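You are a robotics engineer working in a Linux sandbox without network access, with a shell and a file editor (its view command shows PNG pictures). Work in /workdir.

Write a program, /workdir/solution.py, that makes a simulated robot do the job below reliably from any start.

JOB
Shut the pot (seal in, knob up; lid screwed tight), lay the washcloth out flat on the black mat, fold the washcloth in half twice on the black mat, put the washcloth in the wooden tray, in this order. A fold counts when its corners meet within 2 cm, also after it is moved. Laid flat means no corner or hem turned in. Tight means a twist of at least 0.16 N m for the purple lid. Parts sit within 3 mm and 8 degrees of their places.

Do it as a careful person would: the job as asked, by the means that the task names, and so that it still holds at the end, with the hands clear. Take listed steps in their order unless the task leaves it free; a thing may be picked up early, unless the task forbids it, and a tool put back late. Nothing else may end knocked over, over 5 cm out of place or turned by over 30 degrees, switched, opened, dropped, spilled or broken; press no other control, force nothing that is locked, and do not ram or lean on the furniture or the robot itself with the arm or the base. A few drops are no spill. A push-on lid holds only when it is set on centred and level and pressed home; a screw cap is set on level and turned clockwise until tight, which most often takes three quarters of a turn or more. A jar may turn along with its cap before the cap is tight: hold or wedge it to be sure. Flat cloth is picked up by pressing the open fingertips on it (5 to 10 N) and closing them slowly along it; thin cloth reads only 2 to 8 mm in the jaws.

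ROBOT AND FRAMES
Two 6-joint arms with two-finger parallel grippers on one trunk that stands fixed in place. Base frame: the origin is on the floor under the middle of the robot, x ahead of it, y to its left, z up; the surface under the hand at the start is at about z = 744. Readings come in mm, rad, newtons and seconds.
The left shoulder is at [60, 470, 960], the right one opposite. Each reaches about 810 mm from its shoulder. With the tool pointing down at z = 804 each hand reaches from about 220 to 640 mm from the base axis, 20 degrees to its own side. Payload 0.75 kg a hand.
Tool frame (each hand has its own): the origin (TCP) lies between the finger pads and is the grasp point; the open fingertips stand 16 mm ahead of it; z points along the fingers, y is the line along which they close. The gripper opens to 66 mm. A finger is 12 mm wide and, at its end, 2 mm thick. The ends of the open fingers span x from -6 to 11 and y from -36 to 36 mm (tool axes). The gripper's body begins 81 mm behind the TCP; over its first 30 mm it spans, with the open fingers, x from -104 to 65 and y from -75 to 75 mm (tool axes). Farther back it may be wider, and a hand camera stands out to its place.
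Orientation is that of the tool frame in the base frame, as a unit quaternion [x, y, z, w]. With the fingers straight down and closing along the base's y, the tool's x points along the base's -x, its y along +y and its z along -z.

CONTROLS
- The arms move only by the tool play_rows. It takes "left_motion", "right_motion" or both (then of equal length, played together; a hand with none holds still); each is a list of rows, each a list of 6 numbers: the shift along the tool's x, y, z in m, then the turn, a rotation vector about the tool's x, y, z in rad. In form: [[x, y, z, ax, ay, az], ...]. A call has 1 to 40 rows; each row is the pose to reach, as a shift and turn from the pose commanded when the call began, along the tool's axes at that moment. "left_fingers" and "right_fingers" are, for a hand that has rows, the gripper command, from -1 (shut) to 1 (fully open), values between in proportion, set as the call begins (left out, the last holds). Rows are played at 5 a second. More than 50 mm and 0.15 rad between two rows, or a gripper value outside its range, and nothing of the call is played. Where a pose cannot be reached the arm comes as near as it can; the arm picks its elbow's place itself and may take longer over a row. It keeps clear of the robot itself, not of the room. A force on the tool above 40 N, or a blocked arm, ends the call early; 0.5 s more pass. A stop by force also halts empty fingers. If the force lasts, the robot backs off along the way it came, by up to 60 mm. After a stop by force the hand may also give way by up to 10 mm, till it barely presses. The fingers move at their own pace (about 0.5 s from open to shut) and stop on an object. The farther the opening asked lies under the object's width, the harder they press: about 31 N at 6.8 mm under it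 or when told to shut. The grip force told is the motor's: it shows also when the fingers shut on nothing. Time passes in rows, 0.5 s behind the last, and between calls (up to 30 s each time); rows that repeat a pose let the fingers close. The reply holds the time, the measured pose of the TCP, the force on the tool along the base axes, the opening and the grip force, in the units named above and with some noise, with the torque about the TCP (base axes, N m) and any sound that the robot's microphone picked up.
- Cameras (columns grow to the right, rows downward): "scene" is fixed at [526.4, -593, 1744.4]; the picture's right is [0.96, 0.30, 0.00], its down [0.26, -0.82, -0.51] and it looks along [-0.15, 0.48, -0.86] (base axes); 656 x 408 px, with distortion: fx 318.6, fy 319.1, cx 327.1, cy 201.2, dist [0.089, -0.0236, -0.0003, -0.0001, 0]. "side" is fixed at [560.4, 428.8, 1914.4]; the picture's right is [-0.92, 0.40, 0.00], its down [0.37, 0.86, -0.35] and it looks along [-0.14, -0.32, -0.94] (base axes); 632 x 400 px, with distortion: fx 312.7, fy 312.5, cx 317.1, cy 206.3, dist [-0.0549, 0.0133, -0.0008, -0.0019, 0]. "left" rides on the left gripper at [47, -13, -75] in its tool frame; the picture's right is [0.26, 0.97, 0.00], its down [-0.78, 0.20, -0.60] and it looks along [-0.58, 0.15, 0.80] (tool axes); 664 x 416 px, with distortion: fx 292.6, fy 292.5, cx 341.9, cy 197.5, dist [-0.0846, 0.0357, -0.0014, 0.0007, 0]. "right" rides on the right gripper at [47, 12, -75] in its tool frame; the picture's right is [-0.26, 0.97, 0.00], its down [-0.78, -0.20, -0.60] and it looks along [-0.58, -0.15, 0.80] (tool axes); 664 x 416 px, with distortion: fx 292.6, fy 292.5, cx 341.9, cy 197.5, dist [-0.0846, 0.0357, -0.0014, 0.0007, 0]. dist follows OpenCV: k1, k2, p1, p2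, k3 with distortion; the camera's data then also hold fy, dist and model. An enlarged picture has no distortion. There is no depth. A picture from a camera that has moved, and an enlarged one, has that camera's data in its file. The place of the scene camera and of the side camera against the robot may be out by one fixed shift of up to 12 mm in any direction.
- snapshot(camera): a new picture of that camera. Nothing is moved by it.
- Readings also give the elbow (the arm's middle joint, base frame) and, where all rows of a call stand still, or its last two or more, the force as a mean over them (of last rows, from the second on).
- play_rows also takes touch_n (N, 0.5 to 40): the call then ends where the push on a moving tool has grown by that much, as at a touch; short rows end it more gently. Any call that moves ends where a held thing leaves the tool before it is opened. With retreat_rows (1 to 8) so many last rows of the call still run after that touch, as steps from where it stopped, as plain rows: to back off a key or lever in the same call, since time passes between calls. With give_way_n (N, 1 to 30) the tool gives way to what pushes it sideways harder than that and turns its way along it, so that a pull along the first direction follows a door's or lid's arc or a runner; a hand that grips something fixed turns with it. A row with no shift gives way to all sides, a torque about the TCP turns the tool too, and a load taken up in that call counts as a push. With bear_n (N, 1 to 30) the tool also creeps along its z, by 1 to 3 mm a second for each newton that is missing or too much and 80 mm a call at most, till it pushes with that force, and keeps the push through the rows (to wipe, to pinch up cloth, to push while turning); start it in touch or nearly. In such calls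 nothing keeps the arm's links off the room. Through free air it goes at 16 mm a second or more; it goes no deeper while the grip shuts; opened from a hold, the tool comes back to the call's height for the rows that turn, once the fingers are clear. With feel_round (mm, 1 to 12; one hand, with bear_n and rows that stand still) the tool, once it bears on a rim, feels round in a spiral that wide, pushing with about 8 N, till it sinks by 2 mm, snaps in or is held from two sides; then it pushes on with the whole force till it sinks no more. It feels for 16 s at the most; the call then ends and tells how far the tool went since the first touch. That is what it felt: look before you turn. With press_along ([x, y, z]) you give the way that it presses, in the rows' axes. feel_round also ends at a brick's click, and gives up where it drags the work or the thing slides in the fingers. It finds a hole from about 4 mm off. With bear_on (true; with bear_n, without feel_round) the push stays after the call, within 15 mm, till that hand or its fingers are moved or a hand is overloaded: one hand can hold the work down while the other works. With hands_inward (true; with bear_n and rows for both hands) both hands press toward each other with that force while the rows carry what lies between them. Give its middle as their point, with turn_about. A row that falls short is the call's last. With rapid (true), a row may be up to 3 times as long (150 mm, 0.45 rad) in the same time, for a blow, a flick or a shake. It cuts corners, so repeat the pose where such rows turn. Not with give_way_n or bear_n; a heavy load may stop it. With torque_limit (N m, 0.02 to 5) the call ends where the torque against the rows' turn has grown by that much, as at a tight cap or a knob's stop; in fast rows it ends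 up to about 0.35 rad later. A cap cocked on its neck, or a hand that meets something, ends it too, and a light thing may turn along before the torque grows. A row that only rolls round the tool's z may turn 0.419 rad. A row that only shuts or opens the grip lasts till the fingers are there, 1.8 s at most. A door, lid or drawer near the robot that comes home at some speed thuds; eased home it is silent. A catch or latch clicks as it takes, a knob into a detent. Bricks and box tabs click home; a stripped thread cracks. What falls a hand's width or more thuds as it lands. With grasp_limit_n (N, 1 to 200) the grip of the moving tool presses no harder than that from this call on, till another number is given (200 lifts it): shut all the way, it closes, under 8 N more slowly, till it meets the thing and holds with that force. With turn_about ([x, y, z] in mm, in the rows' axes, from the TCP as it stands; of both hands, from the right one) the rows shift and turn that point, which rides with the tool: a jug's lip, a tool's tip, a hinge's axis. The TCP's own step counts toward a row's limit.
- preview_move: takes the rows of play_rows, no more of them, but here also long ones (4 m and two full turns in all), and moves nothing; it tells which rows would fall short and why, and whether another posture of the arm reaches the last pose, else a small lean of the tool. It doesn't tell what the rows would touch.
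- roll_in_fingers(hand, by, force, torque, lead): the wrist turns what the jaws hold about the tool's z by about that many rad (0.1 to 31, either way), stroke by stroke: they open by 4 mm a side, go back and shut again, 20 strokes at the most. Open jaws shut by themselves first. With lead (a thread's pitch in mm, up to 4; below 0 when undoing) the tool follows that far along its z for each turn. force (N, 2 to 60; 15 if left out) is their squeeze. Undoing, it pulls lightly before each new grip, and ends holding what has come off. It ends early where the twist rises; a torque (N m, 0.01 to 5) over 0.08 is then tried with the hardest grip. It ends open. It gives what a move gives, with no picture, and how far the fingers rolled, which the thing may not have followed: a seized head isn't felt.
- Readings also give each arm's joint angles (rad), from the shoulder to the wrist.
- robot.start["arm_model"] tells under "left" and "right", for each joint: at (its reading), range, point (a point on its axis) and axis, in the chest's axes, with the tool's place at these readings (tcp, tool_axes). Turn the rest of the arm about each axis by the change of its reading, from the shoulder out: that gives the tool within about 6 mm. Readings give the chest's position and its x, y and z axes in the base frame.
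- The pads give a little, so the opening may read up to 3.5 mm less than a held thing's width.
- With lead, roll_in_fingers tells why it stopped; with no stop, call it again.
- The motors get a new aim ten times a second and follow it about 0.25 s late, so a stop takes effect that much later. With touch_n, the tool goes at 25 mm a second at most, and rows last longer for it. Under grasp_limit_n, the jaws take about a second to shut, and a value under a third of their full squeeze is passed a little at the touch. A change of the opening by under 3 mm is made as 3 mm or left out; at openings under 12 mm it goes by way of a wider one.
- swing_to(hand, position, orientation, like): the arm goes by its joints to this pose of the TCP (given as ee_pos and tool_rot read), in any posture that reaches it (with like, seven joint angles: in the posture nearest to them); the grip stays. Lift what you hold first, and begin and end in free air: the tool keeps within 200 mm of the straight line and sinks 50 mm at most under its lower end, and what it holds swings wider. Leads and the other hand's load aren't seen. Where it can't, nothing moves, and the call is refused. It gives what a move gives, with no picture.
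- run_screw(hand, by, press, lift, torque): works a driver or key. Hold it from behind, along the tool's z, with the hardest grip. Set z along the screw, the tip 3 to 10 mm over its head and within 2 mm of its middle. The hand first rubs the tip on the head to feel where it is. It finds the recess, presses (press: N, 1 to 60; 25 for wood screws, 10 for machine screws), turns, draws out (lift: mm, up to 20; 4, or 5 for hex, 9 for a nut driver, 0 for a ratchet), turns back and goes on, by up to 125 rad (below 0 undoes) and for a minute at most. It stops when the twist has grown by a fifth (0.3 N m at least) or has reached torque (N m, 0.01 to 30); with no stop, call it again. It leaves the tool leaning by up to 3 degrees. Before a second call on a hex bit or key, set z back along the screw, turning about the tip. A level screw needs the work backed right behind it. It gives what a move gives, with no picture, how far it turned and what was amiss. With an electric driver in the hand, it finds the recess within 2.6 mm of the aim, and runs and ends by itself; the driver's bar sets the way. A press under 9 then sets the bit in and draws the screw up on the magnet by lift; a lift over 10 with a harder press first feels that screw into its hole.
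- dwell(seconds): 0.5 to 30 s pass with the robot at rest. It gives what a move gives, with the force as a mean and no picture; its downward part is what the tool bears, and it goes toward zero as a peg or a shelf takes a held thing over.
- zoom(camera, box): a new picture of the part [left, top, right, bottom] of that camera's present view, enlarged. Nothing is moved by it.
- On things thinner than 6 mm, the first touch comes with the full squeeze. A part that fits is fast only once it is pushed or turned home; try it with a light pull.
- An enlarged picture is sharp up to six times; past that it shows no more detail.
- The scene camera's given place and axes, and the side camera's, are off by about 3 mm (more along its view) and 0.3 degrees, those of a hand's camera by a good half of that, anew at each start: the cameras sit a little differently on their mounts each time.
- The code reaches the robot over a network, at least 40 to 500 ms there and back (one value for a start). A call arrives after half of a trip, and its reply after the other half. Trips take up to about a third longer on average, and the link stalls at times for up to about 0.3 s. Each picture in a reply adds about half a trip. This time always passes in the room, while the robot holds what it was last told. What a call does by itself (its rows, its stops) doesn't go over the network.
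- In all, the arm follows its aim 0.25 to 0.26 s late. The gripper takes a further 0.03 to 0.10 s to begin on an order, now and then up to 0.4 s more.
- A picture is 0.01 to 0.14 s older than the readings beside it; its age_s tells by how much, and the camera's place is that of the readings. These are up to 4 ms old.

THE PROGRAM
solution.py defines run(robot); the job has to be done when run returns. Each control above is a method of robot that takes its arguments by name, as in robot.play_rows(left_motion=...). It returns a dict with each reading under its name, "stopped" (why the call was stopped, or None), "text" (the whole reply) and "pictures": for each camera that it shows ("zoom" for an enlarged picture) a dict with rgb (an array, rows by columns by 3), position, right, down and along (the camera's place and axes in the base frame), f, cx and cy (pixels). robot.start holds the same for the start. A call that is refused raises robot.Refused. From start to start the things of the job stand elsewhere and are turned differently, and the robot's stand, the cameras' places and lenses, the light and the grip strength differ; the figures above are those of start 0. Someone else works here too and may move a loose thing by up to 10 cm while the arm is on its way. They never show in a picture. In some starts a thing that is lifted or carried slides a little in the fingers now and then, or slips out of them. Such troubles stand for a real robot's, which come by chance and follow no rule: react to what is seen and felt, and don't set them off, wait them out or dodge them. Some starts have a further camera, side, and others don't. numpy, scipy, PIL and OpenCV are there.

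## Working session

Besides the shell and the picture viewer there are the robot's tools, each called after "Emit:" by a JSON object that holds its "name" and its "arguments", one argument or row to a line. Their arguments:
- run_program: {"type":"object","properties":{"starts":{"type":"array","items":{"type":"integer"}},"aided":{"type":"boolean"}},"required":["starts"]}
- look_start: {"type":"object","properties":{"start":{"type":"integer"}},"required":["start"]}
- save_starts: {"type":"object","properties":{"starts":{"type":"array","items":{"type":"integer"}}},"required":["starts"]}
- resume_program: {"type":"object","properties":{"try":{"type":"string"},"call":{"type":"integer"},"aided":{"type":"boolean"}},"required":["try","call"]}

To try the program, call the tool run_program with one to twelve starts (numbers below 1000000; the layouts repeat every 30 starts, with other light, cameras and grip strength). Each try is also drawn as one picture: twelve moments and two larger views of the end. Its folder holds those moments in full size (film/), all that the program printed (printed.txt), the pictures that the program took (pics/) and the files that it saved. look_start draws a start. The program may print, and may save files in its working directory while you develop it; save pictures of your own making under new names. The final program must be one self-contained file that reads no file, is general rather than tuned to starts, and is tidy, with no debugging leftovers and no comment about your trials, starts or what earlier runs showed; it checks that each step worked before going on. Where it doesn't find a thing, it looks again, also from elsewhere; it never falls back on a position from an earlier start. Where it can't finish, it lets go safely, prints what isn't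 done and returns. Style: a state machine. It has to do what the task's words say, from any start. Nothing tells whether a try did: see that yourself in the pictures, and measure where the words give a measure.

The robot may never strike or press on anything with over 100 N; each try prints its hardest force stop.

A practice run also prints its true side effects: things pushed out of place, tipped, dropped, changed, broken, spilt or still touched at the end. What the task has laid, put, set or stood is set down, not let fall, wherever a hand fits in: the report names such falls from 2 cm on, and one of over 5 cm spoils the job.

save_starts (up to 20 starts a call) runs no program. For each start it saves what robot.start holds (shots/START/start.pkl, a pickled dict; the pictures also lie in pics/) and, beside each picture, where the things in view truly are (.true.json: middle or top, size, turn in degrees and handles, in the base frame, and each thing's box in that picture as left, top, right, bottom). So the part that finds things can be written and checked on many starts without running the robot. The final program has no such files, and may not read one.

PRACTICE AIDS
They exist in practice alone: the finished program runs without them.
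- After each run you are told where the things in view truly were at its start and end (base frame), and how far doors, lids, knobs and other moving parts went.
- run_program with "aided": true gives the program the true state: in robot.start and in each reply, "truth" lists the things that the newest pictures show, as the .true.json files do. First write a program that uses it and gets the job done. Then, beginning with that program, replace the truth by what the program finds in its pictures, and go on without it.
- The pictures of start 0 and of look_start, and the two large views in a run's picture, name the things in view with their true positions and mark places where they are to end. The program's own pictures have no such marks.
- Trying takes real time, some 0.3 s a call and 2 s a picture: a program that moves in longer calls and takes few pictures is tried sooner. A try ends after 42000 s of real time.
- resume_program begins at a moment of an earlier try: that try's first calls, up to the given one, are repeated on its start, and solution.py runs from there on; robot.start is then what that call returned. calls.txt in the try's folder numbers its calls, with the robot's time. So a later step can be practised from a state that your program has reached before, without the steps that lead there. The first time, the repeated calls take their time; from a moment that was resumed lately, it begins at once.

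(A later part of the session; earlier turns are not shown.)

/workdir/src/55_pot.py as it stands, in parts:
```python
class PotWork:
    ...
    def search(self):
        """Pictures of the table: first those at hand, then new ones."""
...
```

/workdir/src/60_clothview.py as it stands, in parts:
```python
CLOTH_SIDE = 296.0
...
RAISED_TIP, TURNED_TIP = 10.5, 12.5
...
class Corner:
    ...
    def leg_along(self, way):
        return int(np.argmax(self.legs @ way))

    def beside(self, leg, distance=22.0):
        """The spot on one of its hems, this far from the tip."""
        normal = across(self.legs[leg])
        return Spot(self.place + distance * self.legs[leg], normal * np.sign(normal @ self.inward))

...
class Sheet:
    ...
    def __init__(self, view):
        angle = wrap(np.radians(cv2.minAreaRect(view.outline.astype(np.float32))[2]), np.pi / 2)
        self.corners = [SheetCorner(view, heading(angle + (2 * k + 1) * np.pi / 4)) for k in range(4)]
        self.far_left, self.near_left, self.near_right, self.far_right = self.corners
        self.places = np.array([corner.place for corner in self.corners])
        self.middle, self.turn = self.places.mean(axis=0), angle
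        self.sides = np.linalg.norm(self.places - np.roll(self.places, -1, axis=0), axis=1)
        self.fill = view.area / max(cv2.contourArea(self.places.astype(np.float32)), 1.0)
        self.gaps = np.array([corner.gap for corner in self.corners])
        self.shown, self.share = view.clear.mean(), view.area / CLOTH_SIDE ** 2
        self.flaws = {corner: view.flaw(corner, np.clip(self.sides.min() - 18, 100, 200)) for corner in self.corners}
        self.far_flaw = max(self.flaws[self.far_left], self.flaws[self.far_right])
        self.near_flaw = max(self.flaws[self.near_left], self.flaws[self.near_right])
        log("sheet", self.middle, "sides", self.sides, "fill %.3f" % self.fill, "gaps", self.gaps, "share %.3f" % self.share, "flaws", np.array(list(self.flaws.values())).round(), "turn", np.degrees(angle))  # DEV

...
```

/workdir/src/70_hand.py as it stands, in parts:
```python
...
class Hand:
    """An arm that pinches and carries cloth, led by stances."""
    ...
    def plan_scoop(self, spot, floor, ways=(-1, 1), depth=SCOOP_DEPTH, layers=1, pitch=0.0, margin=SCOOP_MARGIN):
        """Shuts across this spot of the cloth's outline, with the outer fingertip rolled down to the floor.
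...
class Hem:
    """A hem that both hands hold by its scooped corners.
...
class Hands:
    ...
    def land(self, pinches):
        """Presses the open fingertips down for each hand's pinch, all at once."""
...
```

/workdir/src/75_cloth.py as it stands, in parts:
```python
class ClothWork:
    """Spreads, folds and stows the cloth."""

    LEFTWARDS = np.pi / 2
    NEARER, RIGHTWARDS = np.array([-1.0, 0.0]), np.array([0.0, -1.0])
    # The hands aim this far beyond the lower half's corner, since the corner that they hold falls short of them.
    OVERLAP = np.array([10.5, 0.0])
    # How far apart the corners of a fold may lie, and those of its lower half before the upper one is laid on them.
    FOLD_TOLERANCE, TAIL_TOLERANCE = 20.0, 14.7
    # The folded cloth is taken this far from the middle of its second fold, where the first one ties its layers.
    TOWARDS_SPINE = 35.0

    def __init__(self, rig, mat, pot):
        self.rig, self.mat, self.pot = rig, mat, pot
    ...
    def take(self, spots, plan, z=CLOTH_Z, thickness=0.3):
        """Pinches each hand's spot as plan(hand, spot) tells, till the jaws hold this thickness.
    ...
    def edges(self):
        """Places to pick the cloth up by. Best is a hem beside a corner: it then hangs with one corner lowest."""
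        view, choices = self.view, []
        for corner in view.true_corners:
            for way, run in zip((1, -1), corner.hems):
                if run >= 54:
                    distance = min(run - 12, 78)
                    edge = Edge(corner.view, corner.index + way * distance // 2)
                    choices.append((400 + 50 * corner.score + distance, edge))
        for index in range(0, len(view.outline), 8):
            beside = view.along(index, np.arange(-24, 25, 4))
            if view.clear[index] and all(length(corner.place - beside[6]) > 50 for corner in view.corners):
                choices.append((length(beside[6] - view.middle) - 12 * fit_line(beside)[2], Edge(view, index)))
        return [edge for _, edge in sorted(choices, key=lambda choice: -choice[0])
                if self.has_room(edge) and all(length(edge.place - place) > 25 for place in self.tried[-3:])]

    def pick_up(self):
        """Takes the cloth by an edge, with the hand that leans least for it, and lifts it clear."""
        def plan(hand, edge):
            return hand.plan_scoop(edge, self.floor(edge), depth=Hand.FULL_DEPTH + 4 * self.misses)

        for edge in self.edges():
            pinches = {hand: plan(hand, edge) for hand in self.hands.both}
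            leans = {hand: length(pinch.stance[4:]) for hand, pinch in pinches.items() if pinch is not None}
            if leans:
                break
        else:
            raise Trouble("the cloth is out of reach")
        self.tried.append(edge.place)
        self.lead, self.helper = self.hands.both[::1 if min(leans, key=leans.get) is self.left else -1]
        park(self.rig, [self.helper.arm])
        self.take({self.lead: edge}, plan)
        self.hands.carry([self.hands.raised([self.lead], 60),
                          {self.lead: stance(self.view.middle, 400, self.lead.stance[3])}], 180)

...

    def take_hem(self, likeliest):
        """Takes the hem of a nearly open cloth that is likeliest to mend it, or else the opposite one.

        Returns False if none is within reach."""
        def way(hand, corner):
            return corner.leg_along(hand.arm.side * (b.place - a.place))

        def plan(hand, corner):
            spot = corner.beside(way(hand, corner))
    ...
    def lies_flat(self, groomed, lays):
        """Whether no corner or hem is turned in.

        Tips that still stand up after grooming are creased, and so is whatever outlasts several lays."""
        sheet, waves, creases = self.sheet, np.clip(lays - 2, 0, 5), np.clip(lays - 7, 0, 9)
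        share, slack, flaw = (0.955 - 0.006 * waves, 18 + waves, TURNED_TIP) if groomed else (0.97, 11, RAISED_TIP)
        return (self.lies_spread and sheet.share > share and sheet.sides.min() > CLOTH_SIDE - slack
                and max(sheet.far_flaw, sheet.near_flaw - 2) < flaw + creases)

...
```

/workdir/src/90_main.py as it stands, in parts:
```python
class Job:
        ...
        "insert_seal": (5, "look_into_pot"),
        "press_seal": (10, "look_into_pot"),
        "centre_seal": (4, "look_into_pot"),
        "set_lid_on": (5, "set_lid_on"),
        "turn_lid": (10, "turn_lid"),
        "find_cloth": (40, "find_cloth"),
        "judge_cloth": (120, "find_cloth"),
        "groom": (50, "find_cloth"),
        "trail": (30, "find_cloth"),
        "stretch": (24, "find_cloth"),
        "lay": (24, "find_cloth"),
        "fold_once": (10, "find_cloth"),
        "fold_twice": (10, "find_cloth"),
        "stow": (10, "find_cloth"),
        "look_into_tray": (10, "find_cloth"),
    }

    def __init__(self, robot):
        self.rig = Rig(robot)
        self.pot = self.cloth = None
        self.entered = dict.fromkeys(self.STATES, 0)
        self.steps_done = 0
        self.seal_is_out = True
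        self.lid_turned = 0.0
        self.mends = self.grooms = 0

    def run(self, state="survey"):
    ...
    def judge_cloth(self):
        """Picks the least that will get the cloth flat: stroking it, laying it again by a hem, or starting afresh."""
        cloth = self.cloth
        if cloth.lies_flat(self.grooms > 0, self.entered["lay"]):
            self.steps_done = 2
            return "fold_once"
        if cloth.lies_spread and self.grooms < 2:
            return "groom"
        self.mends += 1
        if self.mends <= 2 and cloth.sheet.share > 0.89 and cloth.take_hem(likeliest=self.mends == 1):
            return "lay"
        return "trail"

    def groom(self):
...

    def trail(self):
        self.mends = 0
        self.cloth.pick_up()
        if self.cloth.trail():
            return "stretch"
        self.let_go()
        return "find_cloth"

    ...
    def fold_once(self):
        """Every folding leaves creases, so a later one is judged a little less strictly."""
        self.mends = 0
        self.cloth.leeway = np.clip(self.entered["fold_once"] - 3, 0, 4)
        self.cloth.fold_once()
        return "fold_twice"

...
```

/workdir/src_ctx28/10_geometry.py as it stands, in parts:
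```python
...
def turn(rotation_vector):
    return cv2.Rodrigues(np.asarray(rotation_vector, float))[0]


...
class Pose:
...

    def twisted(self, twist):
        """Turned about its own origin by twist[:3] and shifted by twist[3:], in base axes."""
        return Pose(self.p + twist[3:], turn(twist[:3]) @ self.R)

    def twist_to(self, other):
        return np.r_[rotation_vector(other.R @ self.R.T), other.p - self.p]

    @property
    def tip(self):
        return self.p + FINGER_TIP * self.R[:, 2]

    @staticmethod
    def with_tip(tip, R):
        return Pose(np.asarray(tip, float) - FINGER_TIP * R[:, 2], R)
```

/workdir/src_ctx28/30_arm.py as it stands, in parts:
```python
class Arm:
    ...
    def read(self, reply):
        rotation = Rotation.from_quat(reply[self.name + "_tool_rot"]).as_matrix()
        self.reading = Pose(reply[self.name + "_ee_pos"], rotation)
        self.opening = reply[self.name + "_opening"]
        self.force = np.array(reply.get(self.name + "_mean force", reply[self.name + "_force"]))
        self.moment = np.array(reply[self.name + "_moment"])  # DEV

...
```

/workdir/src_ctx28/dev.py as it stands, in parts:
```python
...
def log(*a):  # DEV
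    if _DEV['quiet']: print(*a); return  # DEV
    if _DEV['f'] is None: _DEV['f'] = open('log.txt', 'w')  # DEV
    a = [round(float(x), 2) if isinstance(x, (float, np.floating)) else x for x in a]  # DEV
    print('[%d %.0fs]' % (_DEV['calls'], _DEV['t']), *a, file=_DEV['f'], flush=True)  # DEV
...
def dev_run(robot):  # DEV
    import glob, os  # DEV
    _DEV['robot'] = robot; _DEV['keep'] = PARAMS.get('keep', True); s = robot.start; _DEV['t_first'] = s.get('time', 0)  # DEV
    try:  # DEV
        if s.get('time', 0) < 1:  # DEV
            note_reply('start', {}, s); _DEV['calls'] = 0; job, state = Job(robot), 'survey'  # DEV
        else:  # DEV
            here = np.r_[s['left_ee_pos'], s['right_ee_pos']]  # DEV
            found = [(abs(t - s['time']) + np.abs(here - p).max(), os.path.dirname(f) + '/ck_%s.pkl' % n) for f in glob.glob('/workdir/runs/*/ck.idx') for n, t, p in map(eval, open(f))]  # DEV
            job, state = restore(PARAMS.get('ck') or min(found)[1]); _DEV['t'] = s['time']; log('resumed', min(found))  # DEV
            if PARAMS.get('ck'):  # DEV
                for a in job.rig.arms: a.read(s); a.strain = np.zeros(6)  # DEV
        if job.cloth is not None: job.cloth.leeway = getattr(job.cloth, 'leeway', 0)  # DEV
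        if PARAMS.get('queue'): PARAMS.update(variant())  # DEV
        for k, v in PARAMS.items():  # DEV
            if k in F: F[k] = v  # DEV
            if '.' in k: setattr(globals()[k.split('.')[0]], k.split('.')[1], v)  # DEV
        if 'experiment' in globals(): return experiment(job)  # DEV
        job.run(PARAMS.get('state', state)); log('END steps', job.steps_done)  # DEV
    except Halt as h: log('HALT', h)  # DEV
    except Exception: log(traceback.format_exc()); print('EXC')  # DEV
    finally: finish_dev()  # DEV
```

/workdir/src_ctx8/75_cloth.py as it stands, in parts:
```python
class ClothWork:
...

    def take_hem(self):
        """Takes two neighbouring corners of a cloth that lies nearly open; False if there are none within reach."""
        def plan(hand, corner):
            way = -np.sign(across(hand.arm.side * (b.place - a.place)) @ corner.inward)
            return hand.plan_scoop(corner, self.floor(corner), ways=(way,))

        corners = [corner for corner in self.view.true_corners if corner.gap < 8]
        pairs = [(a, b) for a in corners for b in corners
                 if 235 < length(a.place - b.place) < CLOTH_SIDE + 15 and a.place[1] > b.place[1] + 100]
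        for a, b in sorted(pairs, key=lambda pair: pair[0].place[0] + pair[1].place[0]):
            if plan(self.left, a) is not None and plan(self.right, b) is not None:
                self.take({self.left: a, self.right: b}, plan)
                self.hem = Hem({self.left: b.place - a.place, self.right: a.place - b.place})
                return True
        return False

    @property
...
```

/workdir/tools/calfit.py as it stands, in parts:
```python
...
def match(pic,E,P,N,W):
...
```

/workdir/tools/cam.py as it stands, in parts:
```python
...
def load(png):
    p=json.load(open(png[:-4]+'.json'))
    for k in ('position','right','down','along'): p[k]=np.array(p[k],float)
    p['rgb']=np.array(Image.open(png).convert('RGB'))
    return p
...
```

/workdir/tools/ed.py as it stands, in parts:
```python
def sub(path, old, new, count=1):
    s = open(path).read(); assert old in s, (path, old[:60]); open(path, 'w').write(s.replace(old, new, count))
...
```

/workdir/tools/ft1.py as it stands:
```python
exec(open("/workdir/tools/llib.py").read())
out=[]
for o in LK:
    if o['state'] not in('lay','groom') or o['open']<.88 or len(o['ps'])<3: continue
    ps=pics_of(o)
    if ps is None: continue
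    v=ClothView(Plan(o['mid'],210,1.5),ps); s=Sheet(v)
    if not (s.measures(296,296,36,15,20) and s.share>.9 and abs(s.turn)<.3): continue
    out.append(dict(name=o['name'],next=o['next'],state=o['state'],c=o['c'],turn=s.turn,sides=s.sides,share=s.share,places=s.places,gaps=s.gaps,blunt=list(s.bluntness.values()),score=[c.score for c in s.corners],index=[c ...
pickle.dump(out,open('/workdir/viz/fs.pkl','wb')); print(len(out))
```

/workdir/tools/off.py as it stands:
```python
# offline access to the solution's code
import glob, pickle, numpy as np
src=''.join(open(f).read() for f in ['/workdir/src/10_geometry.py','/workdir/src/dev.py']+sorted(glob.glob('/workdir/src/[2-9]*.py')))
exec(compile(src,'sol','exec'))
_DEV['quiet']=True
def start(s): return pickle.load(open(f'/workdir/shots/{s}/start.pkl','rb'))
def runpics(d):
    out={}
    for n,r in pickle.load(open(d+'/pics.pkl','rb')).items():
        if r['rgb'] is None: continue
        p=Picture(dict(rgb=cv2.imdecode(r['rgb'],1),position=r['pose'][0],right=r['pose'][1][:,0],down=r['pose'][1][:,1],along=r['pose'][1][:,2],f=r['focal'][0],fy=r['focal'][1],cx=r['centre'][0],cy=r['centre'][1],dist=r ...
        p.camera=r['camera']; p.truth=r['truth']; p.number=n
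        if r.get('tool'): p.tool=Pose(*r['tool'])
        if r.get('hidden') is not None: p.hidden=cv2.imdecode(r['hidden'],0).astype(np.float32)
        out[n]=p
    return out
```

```bash
cd /workdir && python3 tools/looks.py 192 220 221 224 234 243 246 | tail -1 && python3 tools/ft1.py 2>&1 | tail -1; sed -i 's/blunt=list(s.bluntness.values())/blunt=list(s.flaws.values())/' tools/ft1.py; python3 tools/ft1.py | tail -1; python3 tools/ft3.py | grep "c5\|Counter\|blunt"; cat > tools/ft6.py <<'E'
import pickle,numpy as np,re,sys,glob
R=pickle.load(open('/workdir/viz/ft.pkl','rb')); by={}
for r in R: by.setdefault(r['name'],[]).append(r['f']['gB']+r['f']['w8']/2)
F=lambda v:'x' if v is None else ','.join('%2.0f'%x for x in v)
H=[]
for d in sorted(sum((glob.glob('runs/%s_*'%a) for a in sys.argv[1:]),[])):
    nm=d[5:].replace('start',''); prev=st=''; cur=None; n=0; land={}
    for l in open(d+'/log.txt'):
        m=re.match(r'\[(\d+) (\d+)s\] (.*)',l)
        if not m: continue
        x=m[3]
        q=re.match(r'\s+landed (\w+) \[(.*?)\]',x)
        if q: land[q[1]]=np.array(q[2].split(),float)[:2]
        if x.startswith('STATE'):
            prev,st=st,x.split()[1]
            if st=='lay':
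                n+=1; cur=dict(name=nm+'@'+m[1],n=n,before=last,looks=[],at=(land['left']+land['right'])/2-mid)
                if prev!='stretch': H.append(cur)
        if x.startswith('sheet'):
            mid=np.array(re.match(r'sheet \[(.*?)\]',x)[1].split(),float)
            last=(float(re.search(r'share (\S+)',x)[1]),by.get(nm+'@'+m[1]),m[1])
            if st in('lay','groom'): cur['looks'].append(last)
ok=lambda c:c is not None and max(c[0],c[3])<12.5 and max(c[1],c[2])<14.5
kind=lambda a:'side' if abs(a[1])>abs(a[0]) else 'far' if a[0]>0 else 'near'
for h in sorted(H,key=lambda h:(kind(h['at']),h['name'])):
    if h['looks'] and h['before'][0]>.89: print(kind(h['at']),h['name'].ljust(13),h['n'],h['before'][0],F(h['before'][1]).ljust(12),'->',h['looks'][-1][0],F(h['looks'][-1][1]),'OK'*any(ok(l[1]) for l in h['looks']))
E
python3 tools/ft6.py 192 220 221 224 234 243 246
```

```text
990 Counter({'find_cloth': 292, 'lay': 229, 'groom': 134, 'fold_once': 132, 'fold_twice': 98, 'look_into_tray': 83, 'stow': 12, 'pat': 10})
AttributeError: 'Sheet' object has no attribute 'bluntness'
299
Counter({'good': 1007, 'mid': 105, 'high': 45, 'over': 26, 'tuck': 13})
blunt    | th  14.7 tuck 100% over  42% high  76% mid  25% | th  20.0 tuck  62% over  35% high  53% mid   6%
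c5       | th  14.7 tuck 100% over  42% high  76% mid  25% | th  20.0 tuck  62% over  35% high  53% mid   6%
far 192_98@204    3 0.984 x            -> 0.953 10,21,-8,35 
far 192_98@572    9 0.924 13, 2, 3, 3  -> 0.967  7, 0, 6, 0 OK
far 220_128@126   2 0.892 x            -> 0.961 -7,-5,22,10 
far 221_151@568   5 0.913 10,-6,-2, 6  -> 0.955 10,20,-0, 4 
far 224_157@406   4 0.906 x            -> 0.893 x 
far 224_159@709   5 0.948  2, 6,11,17  -> 0.95  0, 2, 9, 3 OK
far 234_168@206   3 0.98  5,10,-4,10  -> 0.936 x 
far 234_168@310   5 0.931 x            -> 0.991  3,34,-3,12 
far 234_175@111   2 0.896 x            -> 0.967  4,-1,-3, 6 OK
near 192_93@160    2 0.947  1,-5, 4, 8  -> 0.965  0, 4, 0, 4 OK
near 192_95@343    6 0.947  7, 0, 7, 2  -> 0.968  3, 3,-2, 2 OK
near 220_123@161   3 0.953 x            -> 0.985  2, 1,-4, 3 OK
near 220_134@144   2 0.951  7, 4,-2, 4  -> 0.973  4, 6, 1, 3 OK
near 221_147@441   3 0.945  4,-6, 8,34  -> 0.959  7,-6, 6,31 
near 221_151@228   2 0.948  9, 4, 2, 3  -> 0.955  8, 4,-1, 4 OK
near 221_151@520   4 0.935 11,-9, 2, 7  -> 0.913 10,-6,-2, 6 OK
near 221_151@713   7 0.926 -0,-4,-2,13  -> 0.923 -2,-4, 3,11 OK
near 221_151@765   8 0.923 -2,-4, 3,11  -> 0.924 -1,-1,-1,11 OK
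near 221_151@903   10 0.943 10, 7, 6, 3  -> 0.955  8, 5,10, 2 OK
near 224_162@285   3 0.936  6, 5, 2, 5  -> 0.986  4, 1, 3, 2 OK
near 243_227@193   2 0.958  8, 8,12, 6  -> 0.989 10, 2, 9, 4 OK
near 243_233@262   2 0.979  3, 1,17, 6  -> 0.98  5, 1,18, 6 
near 246_235@266   3 0.981  1, 3,19, 5  -> 0.984  1, 2,21, 5 
near 246_235@314   4 0.984  1, 2,21, 5  -> 0.986  2, 2,21, 5 
near 246_242@1086  11 0.938 -6, 5, 1,22  -> 0.945  1, 4, 0,21 
near 246_242@1130  12 0.945  1, 4, 0,21  -> 0.949  3, 4, 3,18 
near 246_242@372   4 0.921  7,-2, 3,20  -> 0.963  6, 7, 3,13 
near 246_242@559   6 0.919 -9, 8, 2,12  -> 0.959 -5, 6, 2,10 OK
near 246_242@812   8 0.91 x            -> 0.965 -5,10,-1,19 
near 246_242@888   9 0.965 -5,10,-1,19  -> 0.941 -10, 4,-0,24 
side 192_93@532    4 0.937  4,13, 6,22  -> 0.982  6,10, 9, 6 OK
side 192_99@550    6 0.947  3,-4,10, 8  -> 0.959  3, 2, 7,19 
side 224_157@442   5 0.893 x            -> 0.957  4,18,-2, 2 
```

```bash
cd /workdir && cat > tools/ft7.py <<'E'
import pickle,numpy as np,re,sys,glob
R=pickle.load(open('/workdir/viz/ft.pkl','rb')); S={s['name']:s for s in pickle.load(open('/workdir/viz/fs.pkl','rb'))}; by={}
for r in R:
    r['id']=int(np.argmin(np.linalg.norm(S[r['name']]['c']-r['t'],axis=1))); r['c5']=r['f']['gB']+r['f']['w8']/2; by.setdefault(r['name'],[]).append(r)
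N=['FL','NL','NR','FR']
face=lambda rs:(rs[1]['id']-rs[0]['id'])%4
out=[]
for d in sorted(sum((glob.glob('runs/%s_*'%a) for a in sys.argv[1:]),[])):
    nm=d[5:].replace('start',''); prev=st=''; lays=[]
    for l in open(d+'/log.txt'):
        m=re.match(r'\[(\d+) (\d+)s\] (.*)',l)
        if not m: continue
        x=m[3]
        if x.startswith('HANG'): lead=x.split()[1]
        if x.startswith('STATE'):
            prev,st=st,x.split()[1]
            if st=='lay': lays.append(dict(kind=prev,looks=[],lead=lead))
        if x.startswith('sheet') and st in('lay','groom') and nm+'@'+m[1] in by: lays[-1]['looks'].append(by[nm+'@'+m[1]])
    lays=[l for l in lays if l['looks']]
    for a,b in zip(lays,lays[1:]):
        if b['kind']!='stretch': continue
        for r in a['looks'][-1]:
            if r['c5']>13:
                q=[q for q in b['looks'][-1] if q['id']==r['id']]
                if not q: continue
                q=q[0]; tail={'left':2,'right':1}[b['lead']]
                role='tail' if q['k']==tail else 'neigh' if q['k'] in(1,2) else 'head' if q['k']==(tail+2)%4 else 'free'
                out.append(' '.join((role.ljust(5),r['name'].ljust(13),N[r['k']],'c5 %2.0f z %2.0f ins %3.0f ->'%(r['c5'],r['t'][2],r['inside']),N[q['k']],'flip' if face(a['looks'][-1])!=face(b['looks'][-1]) else 'same','c5 %2.0f z %2.0f ins %3.0f'%(q['c5'],q['t'][2],q['inside']))))
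print('\n'.join(sorted(out)))
E
python3 tools/ft7.py 192 220 221 224 234 243 246
```

```text
free  192_98@214    NL c5 21 z 19 ins  -4 -> FR flip c5  1 z  3 ins  -1
free  221_151@612   NL c5 20 z  1 ins  -7 -> FR flip c5 13 z 13 ins  -2
free  221_152@415   NR c5 17 z 12 ins  -3 -> FR flip c5  6 z  1 ins  -0
free  246_235@354   NR c5 21 z  1 ins   2 -> FL flip c5  6 z 10 ins   0
free  246_242@932   FR c5 24 z 18 ins  -1 -> FR same c5 22 z 17 ins  -1
head  221_143@965   FR c5 15 z  1 ins   2 -> FR same c5 13 z  1 ins  -1
head  221_148@186   FL c5 15 z  1 ins   1 -> FL flip c5 11 z 13 ins   3
head  243_226@217   NL c5 20 z  1 ins   9 -> FL same c5 19 z  1 ins   9
head  243_233@389   NL c5 16 z  1 ins  -0 -> FL flip c5 11 z  1 ins  -4
neigh 192_98@214    FR c5 35 z 11 ins  14 -> NL flip c5  4 z  2 ins   0
neigh 221_141@196   NL c5 15 z  1 ins   5 -> NL flip c5  9 z 14 ins  10
neigh 243_233@298   NR c5 18 z  1 ins   1 -> NL same c5 16 z  1 ins  -0
neigh 246_242@395   FR c5 13 z 10 ins  -1 -> NL same c5  8 z 11 ins  -3
tail  224_157@457   NL c5 18 z  1 ins  -4 -> NL flip c5 12 z 13 ins  -2
tail  234_168@337   NL c5 34 z  1 ins   5 -> NR flip c5 14 z 13 ins  -5
tail  246_242@1166  FR c5 18 z 15 ins  -1 -> NR flip c5  2 z  5 ins  -4
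```

```bash
cd /workdir && PYTHONPATH=tools python3 - <<'E'
from ed import *
s=open(C).read()
a=s.index('    def take_hem(self'); b=s.index('    @property\n    def flat_place')
s=s[:a]+'''    def take_hem(self):
        """Takes the spread cloth by both ends of its near hem."""
        corners = {self.left: self.sheet.near_left, self.right: self.sheet.near_right}
        lean_apart = max(CLOTH_SIDE - 8 - self.sheet.sides[1], 0.0) / 160

        def leg(hand, corner):
            return corner.leg_along(hand.arm.side * self.RIGHTWARDS)

        def plan(hand, corner):
            return hand.plan_scoop(corner.beside(leg(hand, corner)), 0.0, (-hand.arm.side,),
                                   Hand.SCOOP_DEPTH + 3 * self.misses, pitch=lean_apart)

        corners = self.take(corners, plan)
        self.hem = Hem(corners, {hand: corner.legs[leg(hand, corner)] for hand, corner in corners.items()})

'''+s[b:]
open(C,'w').write(s)
sub(C, '''    def pick_up(self):''', '''    def turning_edges(self):
        """Places and hands that will turn a spread cloth over, since a creased tip lies down on the other face.

        Best is the soundest hem: it comes to lie farthest, and then on top of the folds."""
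        sheet = self.sheet
        hems = [(self.left, sheet.far_left, sheet.near_left), (self.left, sheet.near_left, sheet.near_right),
                (self.right, sheet.far_right, sheet.near_right)] if self.lies_spread else []
        return [(corner.beside(corner.leg_along(other.place - corner.place), self.HANG_BY), [hand])
                for hand, corner, other in sorted(hems, key=lambda hem: max(map(sheet.flaws.get, hem[1:])))]

    def pick_up(self):''')
sub(C, '''        for edge in self.edges():
            pinches = {hand: plan(hand, edge) for hand in self.hands.both}''', '''        for edge, hands in self.turning_edges() + [(edge, self.hands.both) for edge in self.edges()]:
            pinches = {hand: plan(hand, edge) for hand in hands}''')
sub(C, 'distance = min(run - 12, 78)', 'distance = min(run - 12, self.HANG_BY)')
sub(C, '''    # The hands aim this far''', '''    # Held by its hem this far from a corner, the cloth hangs with the opposite corner lowest.
    HANG_BY = 78
    # The hands aim this far''')
sub(C, '''"""Places to pick the cloth up by. Best is a hem beside a corner: it then hangs with one corner lowest."""''', '''"""Places to pick the cloth up by; best is a hem beside a corner."""''')
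sub(C, '''        return (self.lies_spread and sheet.share > share and sheet.sides.min() > CLOTH_SIDE - slack
                and max(sheet.far_flaw, sheet.near_flaw - 2) < flaw + creases)''', '''        return (self.lies_spread and sheet.share > share and sheet.sides.min() > CLOTH_SIDE - slack
                and sheet.flaw < flaw + creases)''')
sub(V, '''        self.near_flaw = max(self.flaws[self.near_left], self.flaws[self.near_right])
''', '''        # The near corners count a little less: the folds will lie on them.
        self.flaw = max(self.far_flaw, self.flaws[self.near_left] - 2, self.flaws[self.near_right] - 2)
''')
sub(M, '''        """Picks the least that will get the cloth flat: stroking it, laying it again by a hem, or starting afresh."""''', '''        """Picks the least that will get the cloth flat: stroking it, laying it again by its hem, or starting afresh."""''')
sub(M, '''        self.mends += 1
        if self.mends <= 2 and cloth.sheet.share > 0.89 and cloth.take_hem(likeliest=self.mends == 1):
            return "lay"
        return "trail"
''', '''        if cloth.lies_spread and cloth.sheet.flaw < TURNED_TIP and not self.hem_was_taken:
            return "take_hem"
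        return "trail"
''')
sub(M, '''    def trail(self):
        self.mends = 0
''', '''    def take_hem(self):
        self.hem_was_taken = True
        self.cloth.take_hem()
        return "lay"

    def trail(self):
        self.hem_was_taken = False
''')
sub(M, '''        self.mends = 0
        self.cloth.leeway''', '''        self.cloth.leeway''')
sub(M, '''        self.mends = self.grooms = 0
''', '''        self.hem_was_taken = False
        self.grooms = 0
''')
sub(M, '''        "trail": (30,''', '''        "take_hem": (24, "find_cloth"),
        "trail": (30,''')
sub('/workdir/src/dev.py', "        if job.cloth is not None: job.cloth.leeway = getattr(job.cloth, 'leeway', 0)  # DEV", "        job.hem_was_taken = getattr(job, 'hem_was_taken', False)  # DEV")
E
python3 - <<'E'
import numpy as np
across=lambda v:np.array([-v[1],v[0]])
a,b=np.array([330,150.]),np.array([330,-140.])
for side,inw in((1,[.7,-.7]),(-1,[.7,.7])): print(side,-np.sign(across(side*(b-a))@inw))
E
grep -n "def across" -A4 src/10_geometry.py; ls runs/246_start242/ck_*trail* runs/246_start235/ck_*; ./mk 'peek=1,checkpoints=1,keep=0,halt_at=("fold_once",),halt_time=600'
```

```text
1 -1.0
-1 1.0
57:def across(v):
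58-    return np.stack([-v[..., 1], v[..., 0]], axis=-1)
59-
60-
61-def wrap(angle, period=2 * np.pi):
runs/246_start235/ck_034_insert_seal.pkl
runs/246_start235/ck_070_set_lid_on.pkl
runs/246_start235/ck_119_find_cloth.pkl
runs/246_start235/ck_125_trail.pkl
runs/246_start235/ck_140_stretch.pkl
runs/246_start235/ck_164_lay.pkl
runs/246_start235/ck_175_trail.pkl
runs/246_start235/ck_190_stretch.pkl
runs/246_start235/ck_223_lay.pkl
runs/246_start235/ck_233_groom.pkl
runs/246_start235/ck_246_groom.pkl
runs/246_start235/ck_267_lay.pkl
runs/246_start235/ck_277_groom.pkl
runs/246_start235/ck_290_groom.pkl
runs/246_start235/ck_315_lay.pkl
runs/246_start235/ck_325_groom.pkl
runs/246_start235/ck_338_groom.pkl
runs/246_start235/ck_355_trail.pkl
runs/246_start235/ck_370_stretch.pkl
runs/246_start235/ck_403_lay.pkl
runs/246_start235/ck_414_groom.pkl
runs/246_start235/ck_427_fold_once.pkl
runs/246_start235/ck_449_fold_twice.pkl
runs/246_start235/ck_504_stow.pkl
runs/246_start242/ck_1167_trail.pkl
runs/246_start242/ck_1287_trail.pkl
runs/246_start242/ck_157_trail.pkl
runs/246_start242/ck_215_trail.pkl
runs/246_start242/ck_265_trail.pkl
runs/246_start242/ck_467_trail.pkl
runs/246_start242/ck_667_trail.pkl
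runs/246_start242/ck_692_trail.pkl
runs/246_start242/ck_933_trail.pkl
runs/246_start242/ck_975_trail.pkl
```

```bash
cd /workdir && ls runs/246_start242/ck_*groom* | head -30 | tr '\n' ' '; ./mk 'peek=1,checkpoints=1,keep=0,halt_at=("fold_once",),halt_time=500,queue=1'; echo "['247', dict(state='trail'), dict(state='take_hem'), dict(state='trail')]" > queue.txt
```

```text
runs/246_start242/ck_1033_groom.pkl runs/246_start242/ck_1058_groom.pkl runs/246_start242/ck_1097_groom.pkl runs/246_start242/ck_1110_groom.pkl runs/246_start242/ck_1141_groom.pkl runs/246_start242/ck_1154_groom.pkl runs/246_start242/ck_323_groom.pkl runs/246_start242/ck_344_groom.pkl runs/246_start242/ck_383_groom.pkl runs/246_start242/ck_526_groom.pkl runs/246_start242/ck_543_groom.pkl runs/246_start242/ck_570_groom.pkl runs/246_start242/ck_583_groom.pkl runs/246_start242/ck_759_groom.pkl runs/246_start242/ck_788_groom.pkl runs/246_start242/ck_823_groom.pkl runs/246_start242/ck_852_groom.pkl runs/246_start242/ck_899_groom.pkl runs/246_start242/ck_912_groom.pkl 
```

Emit:
{"name": "resume_program", "arguments": {
  "try": "246_start235",
  "call": 233,
  "aided": true
}}

```text
start 235: the program ran to its end; ended at 1032 s after 236 calls; force stops 0; side effects: washcloth is still touched; picture: runs/247_start235/film.png
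truly, at the start (base frame, mm): body butter pot middle [305.0, 290.0, 766.0], turned 112.0 degrees; white seal middle [452.0, 281.0, 746.0], turned -134.0 degrees; purple lid middle [493.0, 537.0, 750.0], turned 129.0 degrees; washcloth middle [597.0, 357.0, 758.0], its own corners [[633.0, 369.0, 745.0], [647.0, 262.0, 755.0], [536.0, 333.0, 742.0], [540.0, 493.0, 742.0]], 34% lying open; black mat top [540.0, 0.0, 744.0], turned -90.0 degrees; cloth tray top [560.0, -387.0, 746.0], turned -90.0 degrees
truly, at the end (base frame, mm): body butter pot middle [332.0, 293.0, 766.0], turned 105.0 degrees; white seal middle [331.0, 293.0, 792.0], turned -149.0 degrees; purple lid middle [332.0, 293.0, 793.0], turned -25.0 degrees; washcloth middle [528.0, 69.0, 754.0], its own corners [[359.0, -1.0, 745.0], [473.0, -4.0, 769.0], [601.0, 158.0, 782.0], [492.0, 58.0, 760.0]], 35% lying open; black mat top [540.0, 0.0, 744.0], turned -90.0 degrees; cloth tray top [560.0, -387.0, 746.0], turned -90.0 degrees; wooden tray middle [560.0, -387.0, 754.0], turned -90.0 degrees
lay: the cloth slipped or the hand was stopped
```

Emit:
{"name": "resume_program", "arguments": {
  "try": "246_start235",
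  "call": 233,
  "aided": true
}}

```text
start 235: the program ran to its end; ended at 480 s after 0 calls; force stops 0; side effects: none; picture: runs/248_start235/film.png
truly, at the start (base frame, mm): body butter pot middle [305.0, 290.0, 766.0], turned 112.0 degrees; white seal middle [452.0, 281.0, 746.0], turned -134.0 degrees; purple lid middle [493.0, 537.0, 750.0], turned 129.0 degrees; washcloth middle [597.0, 357.0, 758.0], its own corners [[633.0, 369.0, 745.0], [647.0, 262.0, 755.0], [536.0, 333.0, 742.0], [540.0, 493.0, 742.0]], 34% lying open; black mat top [540.0, 0.0, 744.0], turned -90.0 degrees; cloth tray top [560.0, -387.0, 746.0], turned -90.0 degrees
truly, at the end (base frame, mm): body butter pot middle [332.0, 293.0, 766.0], turned 105.0 degrees; purple lid middle [332.0, 293.0, 793.0], turned -25.0 degrees; washcloth middle [508.0, 5.0, 745.0], its own corners [[662.0, -132.0, 745.0], [376.0, -143.0, 745.0], [352.0, 142.0, 747.0], [646.0, 159.0, 745.0]], 99% lying open; black mat top [540.0, 0.0, 744.0], turned -90.0 degrees; cloth tray top [560.0, -387.0, 746.0], turned -90.0 degrees
EXC
```

Emit:
{"name": "resume_program", "arguments": {
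  "try": "246_start242",
  "call": 526,
  "aided": true
}}

```text
start 242: the program ran to its end; ended at 1459 s after 234 calls; force stops 0; side effects: none; picture: runs/249_start242/film.png
truly, at the start (base frame, mm): body butter pot middle [318.0, 627.0, 766.0], turned -85.0 degrees; white seal middle [351.0, 351.0, 746.0], turned 7.0 degrees; purple lid middle [325.0, 470.0, 750.0], turned 90.0 degrees; washcloth middle [563.0, 427.0, 763.0], its own corners [[599.0, 435.0, 748.0], [598.0, 323.0, 752.0], [485.0, 410.0, 744.0], [493.0, 538.0, 746.0]], 24% lying open; black mat top [490.0, 50.0, 744.0], turned -90.0 degrees; cloth tray top [509.0, -323.0, 746.0], turned -94.0 degrees; wooden tray middle [509.0, -323.0, 754.0], turned -94.0 degrees
truly, at the end (base frame, mm): body butter pot middle [314.0, 574.0, 766.0], turned -104.0 degrees; white seal middle [313.0, 574.0, 792.0], turned -12.0 degrees; purple lid middle [314.0, 574.0, 793.0], turned -6.0 degrees; washcloth middle [490.0, 7.0, 746.0], its own corners [[345.0, 151.0, 750.0], [631.0, 147.0, 755.0], [635.0, -139.0, 747.0], [341.0, -139.0, 749.0]], 99% lying open; black mat top [490.0, 50.0, 744.0], turned -90.0 degrees; cloth tray top [509.0, -323.0, 746.0], turned -94.0 degrees
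```

```bash
cd /workdir && cat > tools/lays.sh <<'E'
for d in "$@"; do echo == $d; grep -h -B1 "sheet\|STATE\|TROUBLE\|HANG" runs/$d*/log.txt | awk '/ cloth \[/{c=$0; sub(/.* cloth /,"",c); sub(/top.*/,"",c); gsub(/ /,"",c); next} /sheet/{s=$0; sub(/sheet \[[^]]*\]/,"",s); sub(/fill.*share/,"share",s); sub(/turn.*/,"",s); print s, c; next} /STATE (groom|trail|take_hem|fold_once)|TROUBLE|HANG/{print substr($0,1,70)}'; done
E
sh tools/lays.sh 247 248 249; grep -h "cloth \[" runs/246_start235/log.txt | grep "^\[232"
```

```text
== 247
[233 480s] STATE trail 3
[245 507s] HANG left 366.0 ('true', 360, 'held at', array([ 64., 211.,
[291 609s]  sides [289.7 295.7 290.6 290.3] share 0.979 flaws [ 7.  0. 22.  5.]  [[644,-133,1],[362,-139,1],[343,144,6],[636,160,1]]open0.99
[291 609s] STATE groom 1
[304 638s]  sides [290.9 292.1 290.7 290.6] share 0.977 flaws [ 7.  1. 20.  5.]  [[644,-133,1],[363,-137,1],[342,144,6],[635,160,1]]open0.99
[304 638s] STATE groom 2
[317 669s]  sides [290.2 292.8 290.9 291.1] share 0.978 flaws [ 7.  1. 20.  2.]  [[644,-133,1],[364,-138,1],[342,143,6],[635,160,1]]open0.99
[317 669s] STATE trail 4
[329 698s] HANG left 366.0 ('true', 357, 'held at', array([ 50., 210.,
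[375 799s]  sides [286.4 295.8 294.2 294.3] share 0.978 flaws [ 8. -0. 21.  2.]  [[645,-127,1],[360,-139,1],[336,143,4],[623,168,1]]open0.99
[375 799s] STATE groom 3
[388 828s]  sides [292.2 294.7 292.7 294.4] share 0.982 flaws [ 8.  5. 20.  3.]  [[645,-127,1],[360,-140,1],[331,143,3],[623,168,1]]open1.0
[388 828s] STATE groom 4
[401 860s]  sides [291.9 296.7 292.4 294. ] share 0.984 flaws [ 7.  5. 19.  3.]  [[644,-127,1],[362,-140,1],[331,143,3],[622,168,1]]open1.0
[401 860s] STATE trail 5
[413 888s] HANG left 372.0 ('true', 362, 'held at', array([ 48., 211.,
[442 960s] TROUBLE lay the cloth slipped or the hand was stopped
[454 977s]  sides [ 27.  418.8  37.5 362.8] share 0.477 flaws [66. 79. 93. 49.]  [[484,-43,11],[620,-198,1],[491,23,1],[660,184,7]]open0.5
[454 977s] STATE trail 6
[466 1019s] HANG left 348.0 ('true', 347, 'held at', array([ 63., 204.
== 248
== 249
[526 975s] STATE trail 5
[538 1000s] HANG left 350.0 ('true', 368, 'held at', array([ 53., 207.
[594 1108s]  sides [293.7 294.5 297.9 244. ] share 0.966 flaws [ 1. -0.  0. 57.]  [[320,-130,1],[342,161,7],[634,145,7],[581,-110,21]]open0.99
[594 1108s] STATE trail 6
[606 1133s] HANG left 334.0 ('true', 311, 'held at', array([ 72., 162.
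[652 1222s]  sides [290.6 277.2 287.4 291.5] share 0.926 flaws [ 8.  7. 19.  8.]  [[338,162,4],[619,111,12],[575,-171,8],[298,-102,16]]open0.95
[652 1222s] STATE trail 7
[664 1253s] HANG right 338.0 ('true', 354, 'held at', array([ 39., 207
[710 1345s]  sides [267.8 227.4 296.5 283.5] share 0.876 flaws [18. 29. 20.  9.]  [[350,82,1],[599,144,11],[629,-129,9],[341,-152,19]]open0.9
[710 1345s] STATE trail 8
[722 1371s] HANG left 352.0 ('true', 355, 'held at', array([ 55., 198.
[760 1458s]  sides [294.6 294.4 296.  291.3] share 0.977 flaws [11. -1.  4. -1.]  [[341,163,6],[627,159,11],[631,-127,3],[337,-127,5]]open0.99
[760 1458s] STATE fold_once 2
[232 477s] cloth [[657, -134, 1], [371, -145, 1], [347, 140, 3], [641, 157, 1]] open 0.99 top 12.0 pairs 291 all 414
```

```bash
cd /workdir; sed -n '/STATE trail 3/,/STATE groom 1/p' runs/247_start235/log.txt | grep "landed\|cloth \[\|close look\|view area" | cut -c1-190; ls runs/247_start235/*.jpg | head -20 | tr '\n' ' '; tail -5 runs/248_start235/log.txt
```

```text
[237 489s] view area 0.12 [([643, 160], 84, 0.9, [138, 72])]
[237 489s] cloth [[657, -134, 1], [371, -145, 1], [347, 140, 3], [641, 157, 1]] open 0.99 top 12.0 pairs 291 all 414
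[237 489s]   close look left [561.8 150.6] [-0.2  3.8] err [-79.   -3.1]
[239 494s]   landed left [562.1 145.4   1.2] off [ 0.1 -1.2  1.3] yaw 3.21 lean [ 5.9 -2.4] roll 2.06 [-14.4  11.1  13.7]
[241 495s] cloth [[657, -134, 1], [371, -145, 1], [350, 141, 3], [630, 159, 3]] open 0.97 top 13.0 pairs 286 all 412
[252 526s] view area 0.47 [([389, -58], 98, 1.0, [150, 168])]
[252 526s] cloth [[528, 0, 1], [389, -54, 1], [532, 35, 1], [692, 99, 1]] open 0.54 top 43.0 pairs 172 all 339
[254 530s] view area 0.09 [([385, -57], 97, 1.0, [96, 90]), ([485, -80], 79, 1.0, [90, 96])]
[254 530s] cloth [[528, 0, 1], [389, -54, 1], [532, 35, 1], [692, 98, 1]] open 0.54 top 43.0 pairs 172 all 339
[254 530s]   close look right [388.8 -58.2] [-4.2  1.3] err [-4.  -3.4]
[256 535s]   landed right [388.6 -54.3   1.2] off [3.2 3.6 3.2] yaw 123.98 lean [3.2 2.1] roll 2.86 [-13.  -17.   20.8]
[258 537s] cloth [[528, 0, 1], [400, -49, 1], [532, 35, 1], [692, 98, 1]] open 0.53 top 43.0 pairs 172 all 327
[266 557s] view area 0.47 [([489, 35], 96, 1.0, [30, 216]), ([485, -46], 99, 0.9, [192, 60])]
[266 557s] cloth [[485, -46, 12], [654, -181, 16], [491, 32, 1], [657, 179, 1]] open 0.49 top 28.0 pairs 222 all 360
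[268 562s] view area 0.10 [([490, 34], 94, 1.0, [36, 120])]
[268 562s] cloth [[485, -46, 12], [654, -181, 15], [491, 32, 1], [657, 179, 1]] open 0.49 top 28.0 pairs 222 all 360
[268 562s]   close look left [489.   34.7] [ 0.9 -0.9] err [-0.7  1.4]
[270 567s]   landed left [494.5  32.9   1.2] off [ 2.6 -2.6  0.8] yaw -102.16 lean [  0.7 -14.8] roll 3.29 [-12.5   9.4  10.5]
[272 569s] cloth [[485, -46, 13], [654, -181, 15], [501, 32, 0], [658, 179, 1]] open 0.48 top 27.0 pairs 216 all 360
[277 577s] view area 0.11 [([494, 37], 93, 1.0, [36, 102])]
[277 577s] cloth [[485, -46, 12], [654, -181, 14], [495, 35, 1], [658, 179, 1]] open 0.49 top 29.0 pairs 217 all 360
[277 577s]   close look left [489.9  33.9] [3.6 3. ] err [-1.1  1.4]
[279 582s]   landed left [502.2  34.4   1.2] off [ 5.3 -3.2  1.5] yaw -100.61 lean [ -1.  -20.2] roll 4.68 [-9.5  8.2  8.2]
[281 584s] cloth [[485, -46, 13], [654, -181, 14], [510, 26, 10], [658, 179, 1]] open 0.48 top 28.0 pairs 216 all 360
[291 609s] view area 0.95 [([344, 145], 84, 1.0, [288, 294]), ([648, -134], 90, 1.0, [294, 282]), ([638, 164], 86, 1.0, [294, 30])]
[291 609s] cloth [[644, -133, 1], [362, -139, 1], [343, 144, 6], [636, 160, 1]] open 0.99 top 8.0 pairs 293 all 409
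runs/247_start235/d237_view.jpg runs/247_start235/d241_peek.jpg runs/247_start235/d245_hang.jpg runs/247_start235/d252_view.jpg runs/247_start235/d254_view.jpg runs/247_start235/d258_peek.jpg runs/247_start235/d266_view.jpg runs/247_start235/d268_view.jpg runs/247_start235/d272_peek.jpg runs/247_start235/d277_view.jpg runs/247_start235/d281_peek.jpg runs/247_start235/d284_hem.jpg runs/247_start235/d291_view.jpg runs/247_start235/d304_view.jpg runs/247_start235/d317_view.jpg runs/247_start235/d321_view.jpg runs/247_start235/d325_peek.jpg runs/247_start235/d329_hang.jpg runs/247_start235/d336_view.jpg runs/247_start235/d338_view.jpg     while state is not None and self.entered[state] < self.STATES[state][0]:
                                ~~~~~~~~~~~~^^^^^^^
KeyError: 'take_hem'

[233 480s] real seconds 0.64
```

View /workdir/runs/247_start235/d266_view.jpg

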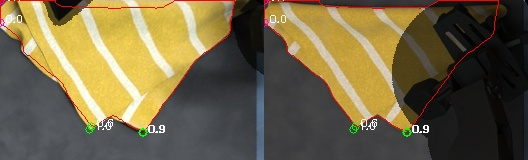

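```bash
cd /workdir && cat > tools/nb1.py <<'E'
import pickle,numpy as np,re,sys,glob
from collections import Counter
R=pickle.load(open('/workdir/viz/ft.pkl','rb')); by={}
for r in R: by.setdefault(r['name'],[]).append(r['f']['gB']+r['f']['w8']/2)
ok=lambda c:c is not None and max(c[0],c[3])<12.5 and max(c[1],c[2])<14.5
out=[]
for d in sorted(sum((glob.glob('runs/%s_*'%a) for a in sys.argv[1:]),[])):
    nm=d[5:].replace('start',''); st=''; T=None; c=None; view=[]
    for l in open(d+'/log.txt'):
        m=re.match(r'\[(\d+) (\d+)s\] (.*)',l)
        if not m: continue
        x=m[3]
        if x.startswith('cloth [['): c=np.array(eval(re.match(r'cloth (\[\[.*\]\])',x)[1]),float); op=float(re.search(r'open (\S+)',x)[1])
        if x.startswith('view area'): view=eval(x[x.index('['):])
        if x.startswith('STATE'):
            prev,st=st,x.split()[1]
            if st=='trail': T=dict(name=nm+'@'+m[1],land={},looks=[]); out.append(T)
            if st in('find_cloth','fold_once') or (st=='lay' and prev!='stretch'): T=None
        if T is None: continue
        q=re.match(r'\s+landed (\w+) \[(.*?)\]',x)
        if q and st=='trail': T['open']=op
        if q and st=='stretch' and q[1] not in T['land']: T['land'][q[1]]=(np.array(q[2].split(),float)[:2],c,view)
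        if x.startswith('HANG'): T['lead']=x.split()[1]; T['hang']=float(x.split()[2]); T['held']=np.array(re.search(r'array\(\[(.*?)\]',x)[1].replace(',',' ').split(),float)
        if x.startswith('sheet') and st in('lay','groom'): T['looks'].append((float(re.search(r'share (\S+)',x)[1]),by.get(nm+'@'+m[1])))
C=Counter()
for T in out:
    if len(T['land'])<2 or not T['looks']: continue
    p,c,_=T['land']['left' if T['lead']=='right' else 'right']; tail=np.argmin(np.linalg.norm(c[:,:2]-p,axis=1))
    p,c,view=T['land'][T['lead']]; nb=np.argmin(np.linalg.norm(c[:,:2]-p,axis=1)); other=(nb+2)%4
    if (nb-tail)%2==0: C['odd']+=1; continue
    lat=np.abs(c[:,1]-c[tail,1]); which='B' if lat[nb]>lat[other] else 'D'
    both=any(np.linalg.norm(np.array(v[0])-c[other,:2])<20 for v in view)
    good=any(ok(l[1]) for l in T['looks'])
    C[(T['lead'],'flat' if T['open']>.85 else 'heap',which,'both' if both else 'one',good)]+=1
for k in sorted({k[:4] for k in C if k!='odd'}): print(*k,'good',C[k+(True,)],'bad',C[k+(False,)])
print(C['odd'])
E
python3 tools/nb1.py 192 220 221 224 234 243 246
```

```text
left flat D one good 7 bad 3
left heap B one good 10 bad 13
left heap D one good 57 bad 23
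right flat D one good 2 bad 0
right heap B one good 5 bad 3
right heap D one good 20 bad 11
2
```

```bash
cd /workdir && python3 - <<'E'
s=open('tools/nb1.py').read()
s=s.replace("if x.startswith('view area'): view=eval(x[x.index('['):])","if x.startswith('view area') and float(x.split()[2])>.25: view=eval(x[x.index('['):])")
s=s.replace("    C[(T['lead']","    sc=lambda k:max([v[2] for v in view if np.linalg.norm(np.array(v[0])-c[k,:2])<20] or [0])\n    if which=='B' or both: print(T['name'].ljust(13),which,'%.2f'%T['open'],'taken',np.abs(c[nb]-c[tail])[:2].astype(int),sc(nb),'other',np.abs(c[other]-c[tail])[:2].astype(int),int(c[other,2]),sc(other),'OK'*good)\n    C[(T['lead']")
open('tools/nb2.py','w').write(s)
E
python3 tools/nb2.py 192 220 221 224 234 243 246 247 249 | sort -k2,2 -s
```

```text
2
192_103@26    B 0.29 taken [200 167] 1.0 other [ 61 114] 3 0 OK
192_95@166    B 0.38 taken [164 201] 1.0 other [20 39] 7 0 
192_96@312    B 0.51 taken [107 276] 0.8 other [35  7] 1 0 
192_96@361    B 0.53 taken [ 35 284] 0.5 other [29 50] 1 0 
192_96@569    B 0.51 taken [108 268] 0 other [41 35] 1 0 
192_98@303    B 0.51 taken [149 209] 0 other [79 74] 16 0 
192_99@374    B 0.31 taken [198 184] 0.7 other [164 183] 13 0 
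234_172@51    B 0.36 taken [191 176] 1.0 other [ 80 174] 1 0 
234_175@26    D 0.34 taken [162 106] 1.0 other [136 208] 1 1.0 
192_107@310   B 0.49 taken [127 241] 1.0 other [118 130] 1 0 OK
220_125@223   B 0.19 taken [163 205] 1.0 other [111  99] 1 0 OK
221_141@124   B 0.35 taken [ 86 192] 0 other [46 85] 1 0 OK
221_141@283   B 0.29 taken [189 193] 0 other [138 181] 2 0 
221_142@115   B 0.24 taken [202 168] 1.0 other [ 26 109] 5 0 
221_143@140   B 0.41 taken [192 210] 0 other [185 193] 1 0 OK
221_143@412   B 0.72 taken [129 217] 1.0 other [45 72] 1 0 OK
221_143@577   B 0.34 taken [179 223] 0.8 other [ 3 64] 1 0 OK
221_143@777   B 0.26 taken [173 178] 0.8 other [ 55 114] 3 0 OK
221_147@121   B 0.27 taken [144 238] 1.0 other [64 79] 1 0 OK
221_147@340   B 0.31 taken [193 199] 1.0 other [156 194] 1 0 
221_152@344   B 0.33 taken [189 204] 1.0 other [ 9 86] 37 0 
224_159@459   B 0.29 taken [188 199] 1.0 other [164 157] 1 0 
224_160@116   B 0.30 taken [125 210] 0 other [32 41] 9 0 OK
234_168@475   B 0.19 taken [179 213] 0.8 other [55 82] 3 0 OK
234_172@216   B 0.81 taken [209 181] 0 other [105 149] 2 0 
243_225@172   B 0.31 taken [138 229] 0.9 other [  4 120] 18 0 OK
243_226@141   B 0.27 taken [ 93 234] 1.0 other [101  94] 5 0 OK
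246_235@124   B 0.34 taken [116 269] 1.0 other [ 77 134] 1 0 
246_242@156   B 0.24 taken [ 53 271] 0.6 other [57 29] 1 0 
246_242@466   B 0.28 taken [136 184] 0.7 other [35 48] 12 0 OK
246_245@162   B 0.29 taken [174 180] 0 other [155 173] 4 0 OK
247_235@233   B 0.99 taken [163 213] 1.0 other [169 135] 12 0.9 
247_235@317   B 0.99 taken [170 208] 1.0 other [175 131] 12 0.9 
249_242@526   B 0.98 taken [132 199] 0.9 other [31 89] 6 0 
249_242@594   B 0.99 taken [135 215] 0.9 other [167  55] 1 0.9 
249_242@710   B 0.90 taken [168 202] 1.0 other [21 64] 9 0 
221_143@1103  B 0.19 taken [196 206] 1.0 other [ 61 102] 2 0 
left flat B both good 0 bad 3
left flat B one good 0 bad 2
left flat D one good 7 bad 3
right flat D one good 2 bad 1
left heap B one good 10 bad 13
left heap D both good 0 bad 1
left heap D one good 57 bad 22
right heap B one good 5 bad 3
right heap D one good 20 bad 11
```

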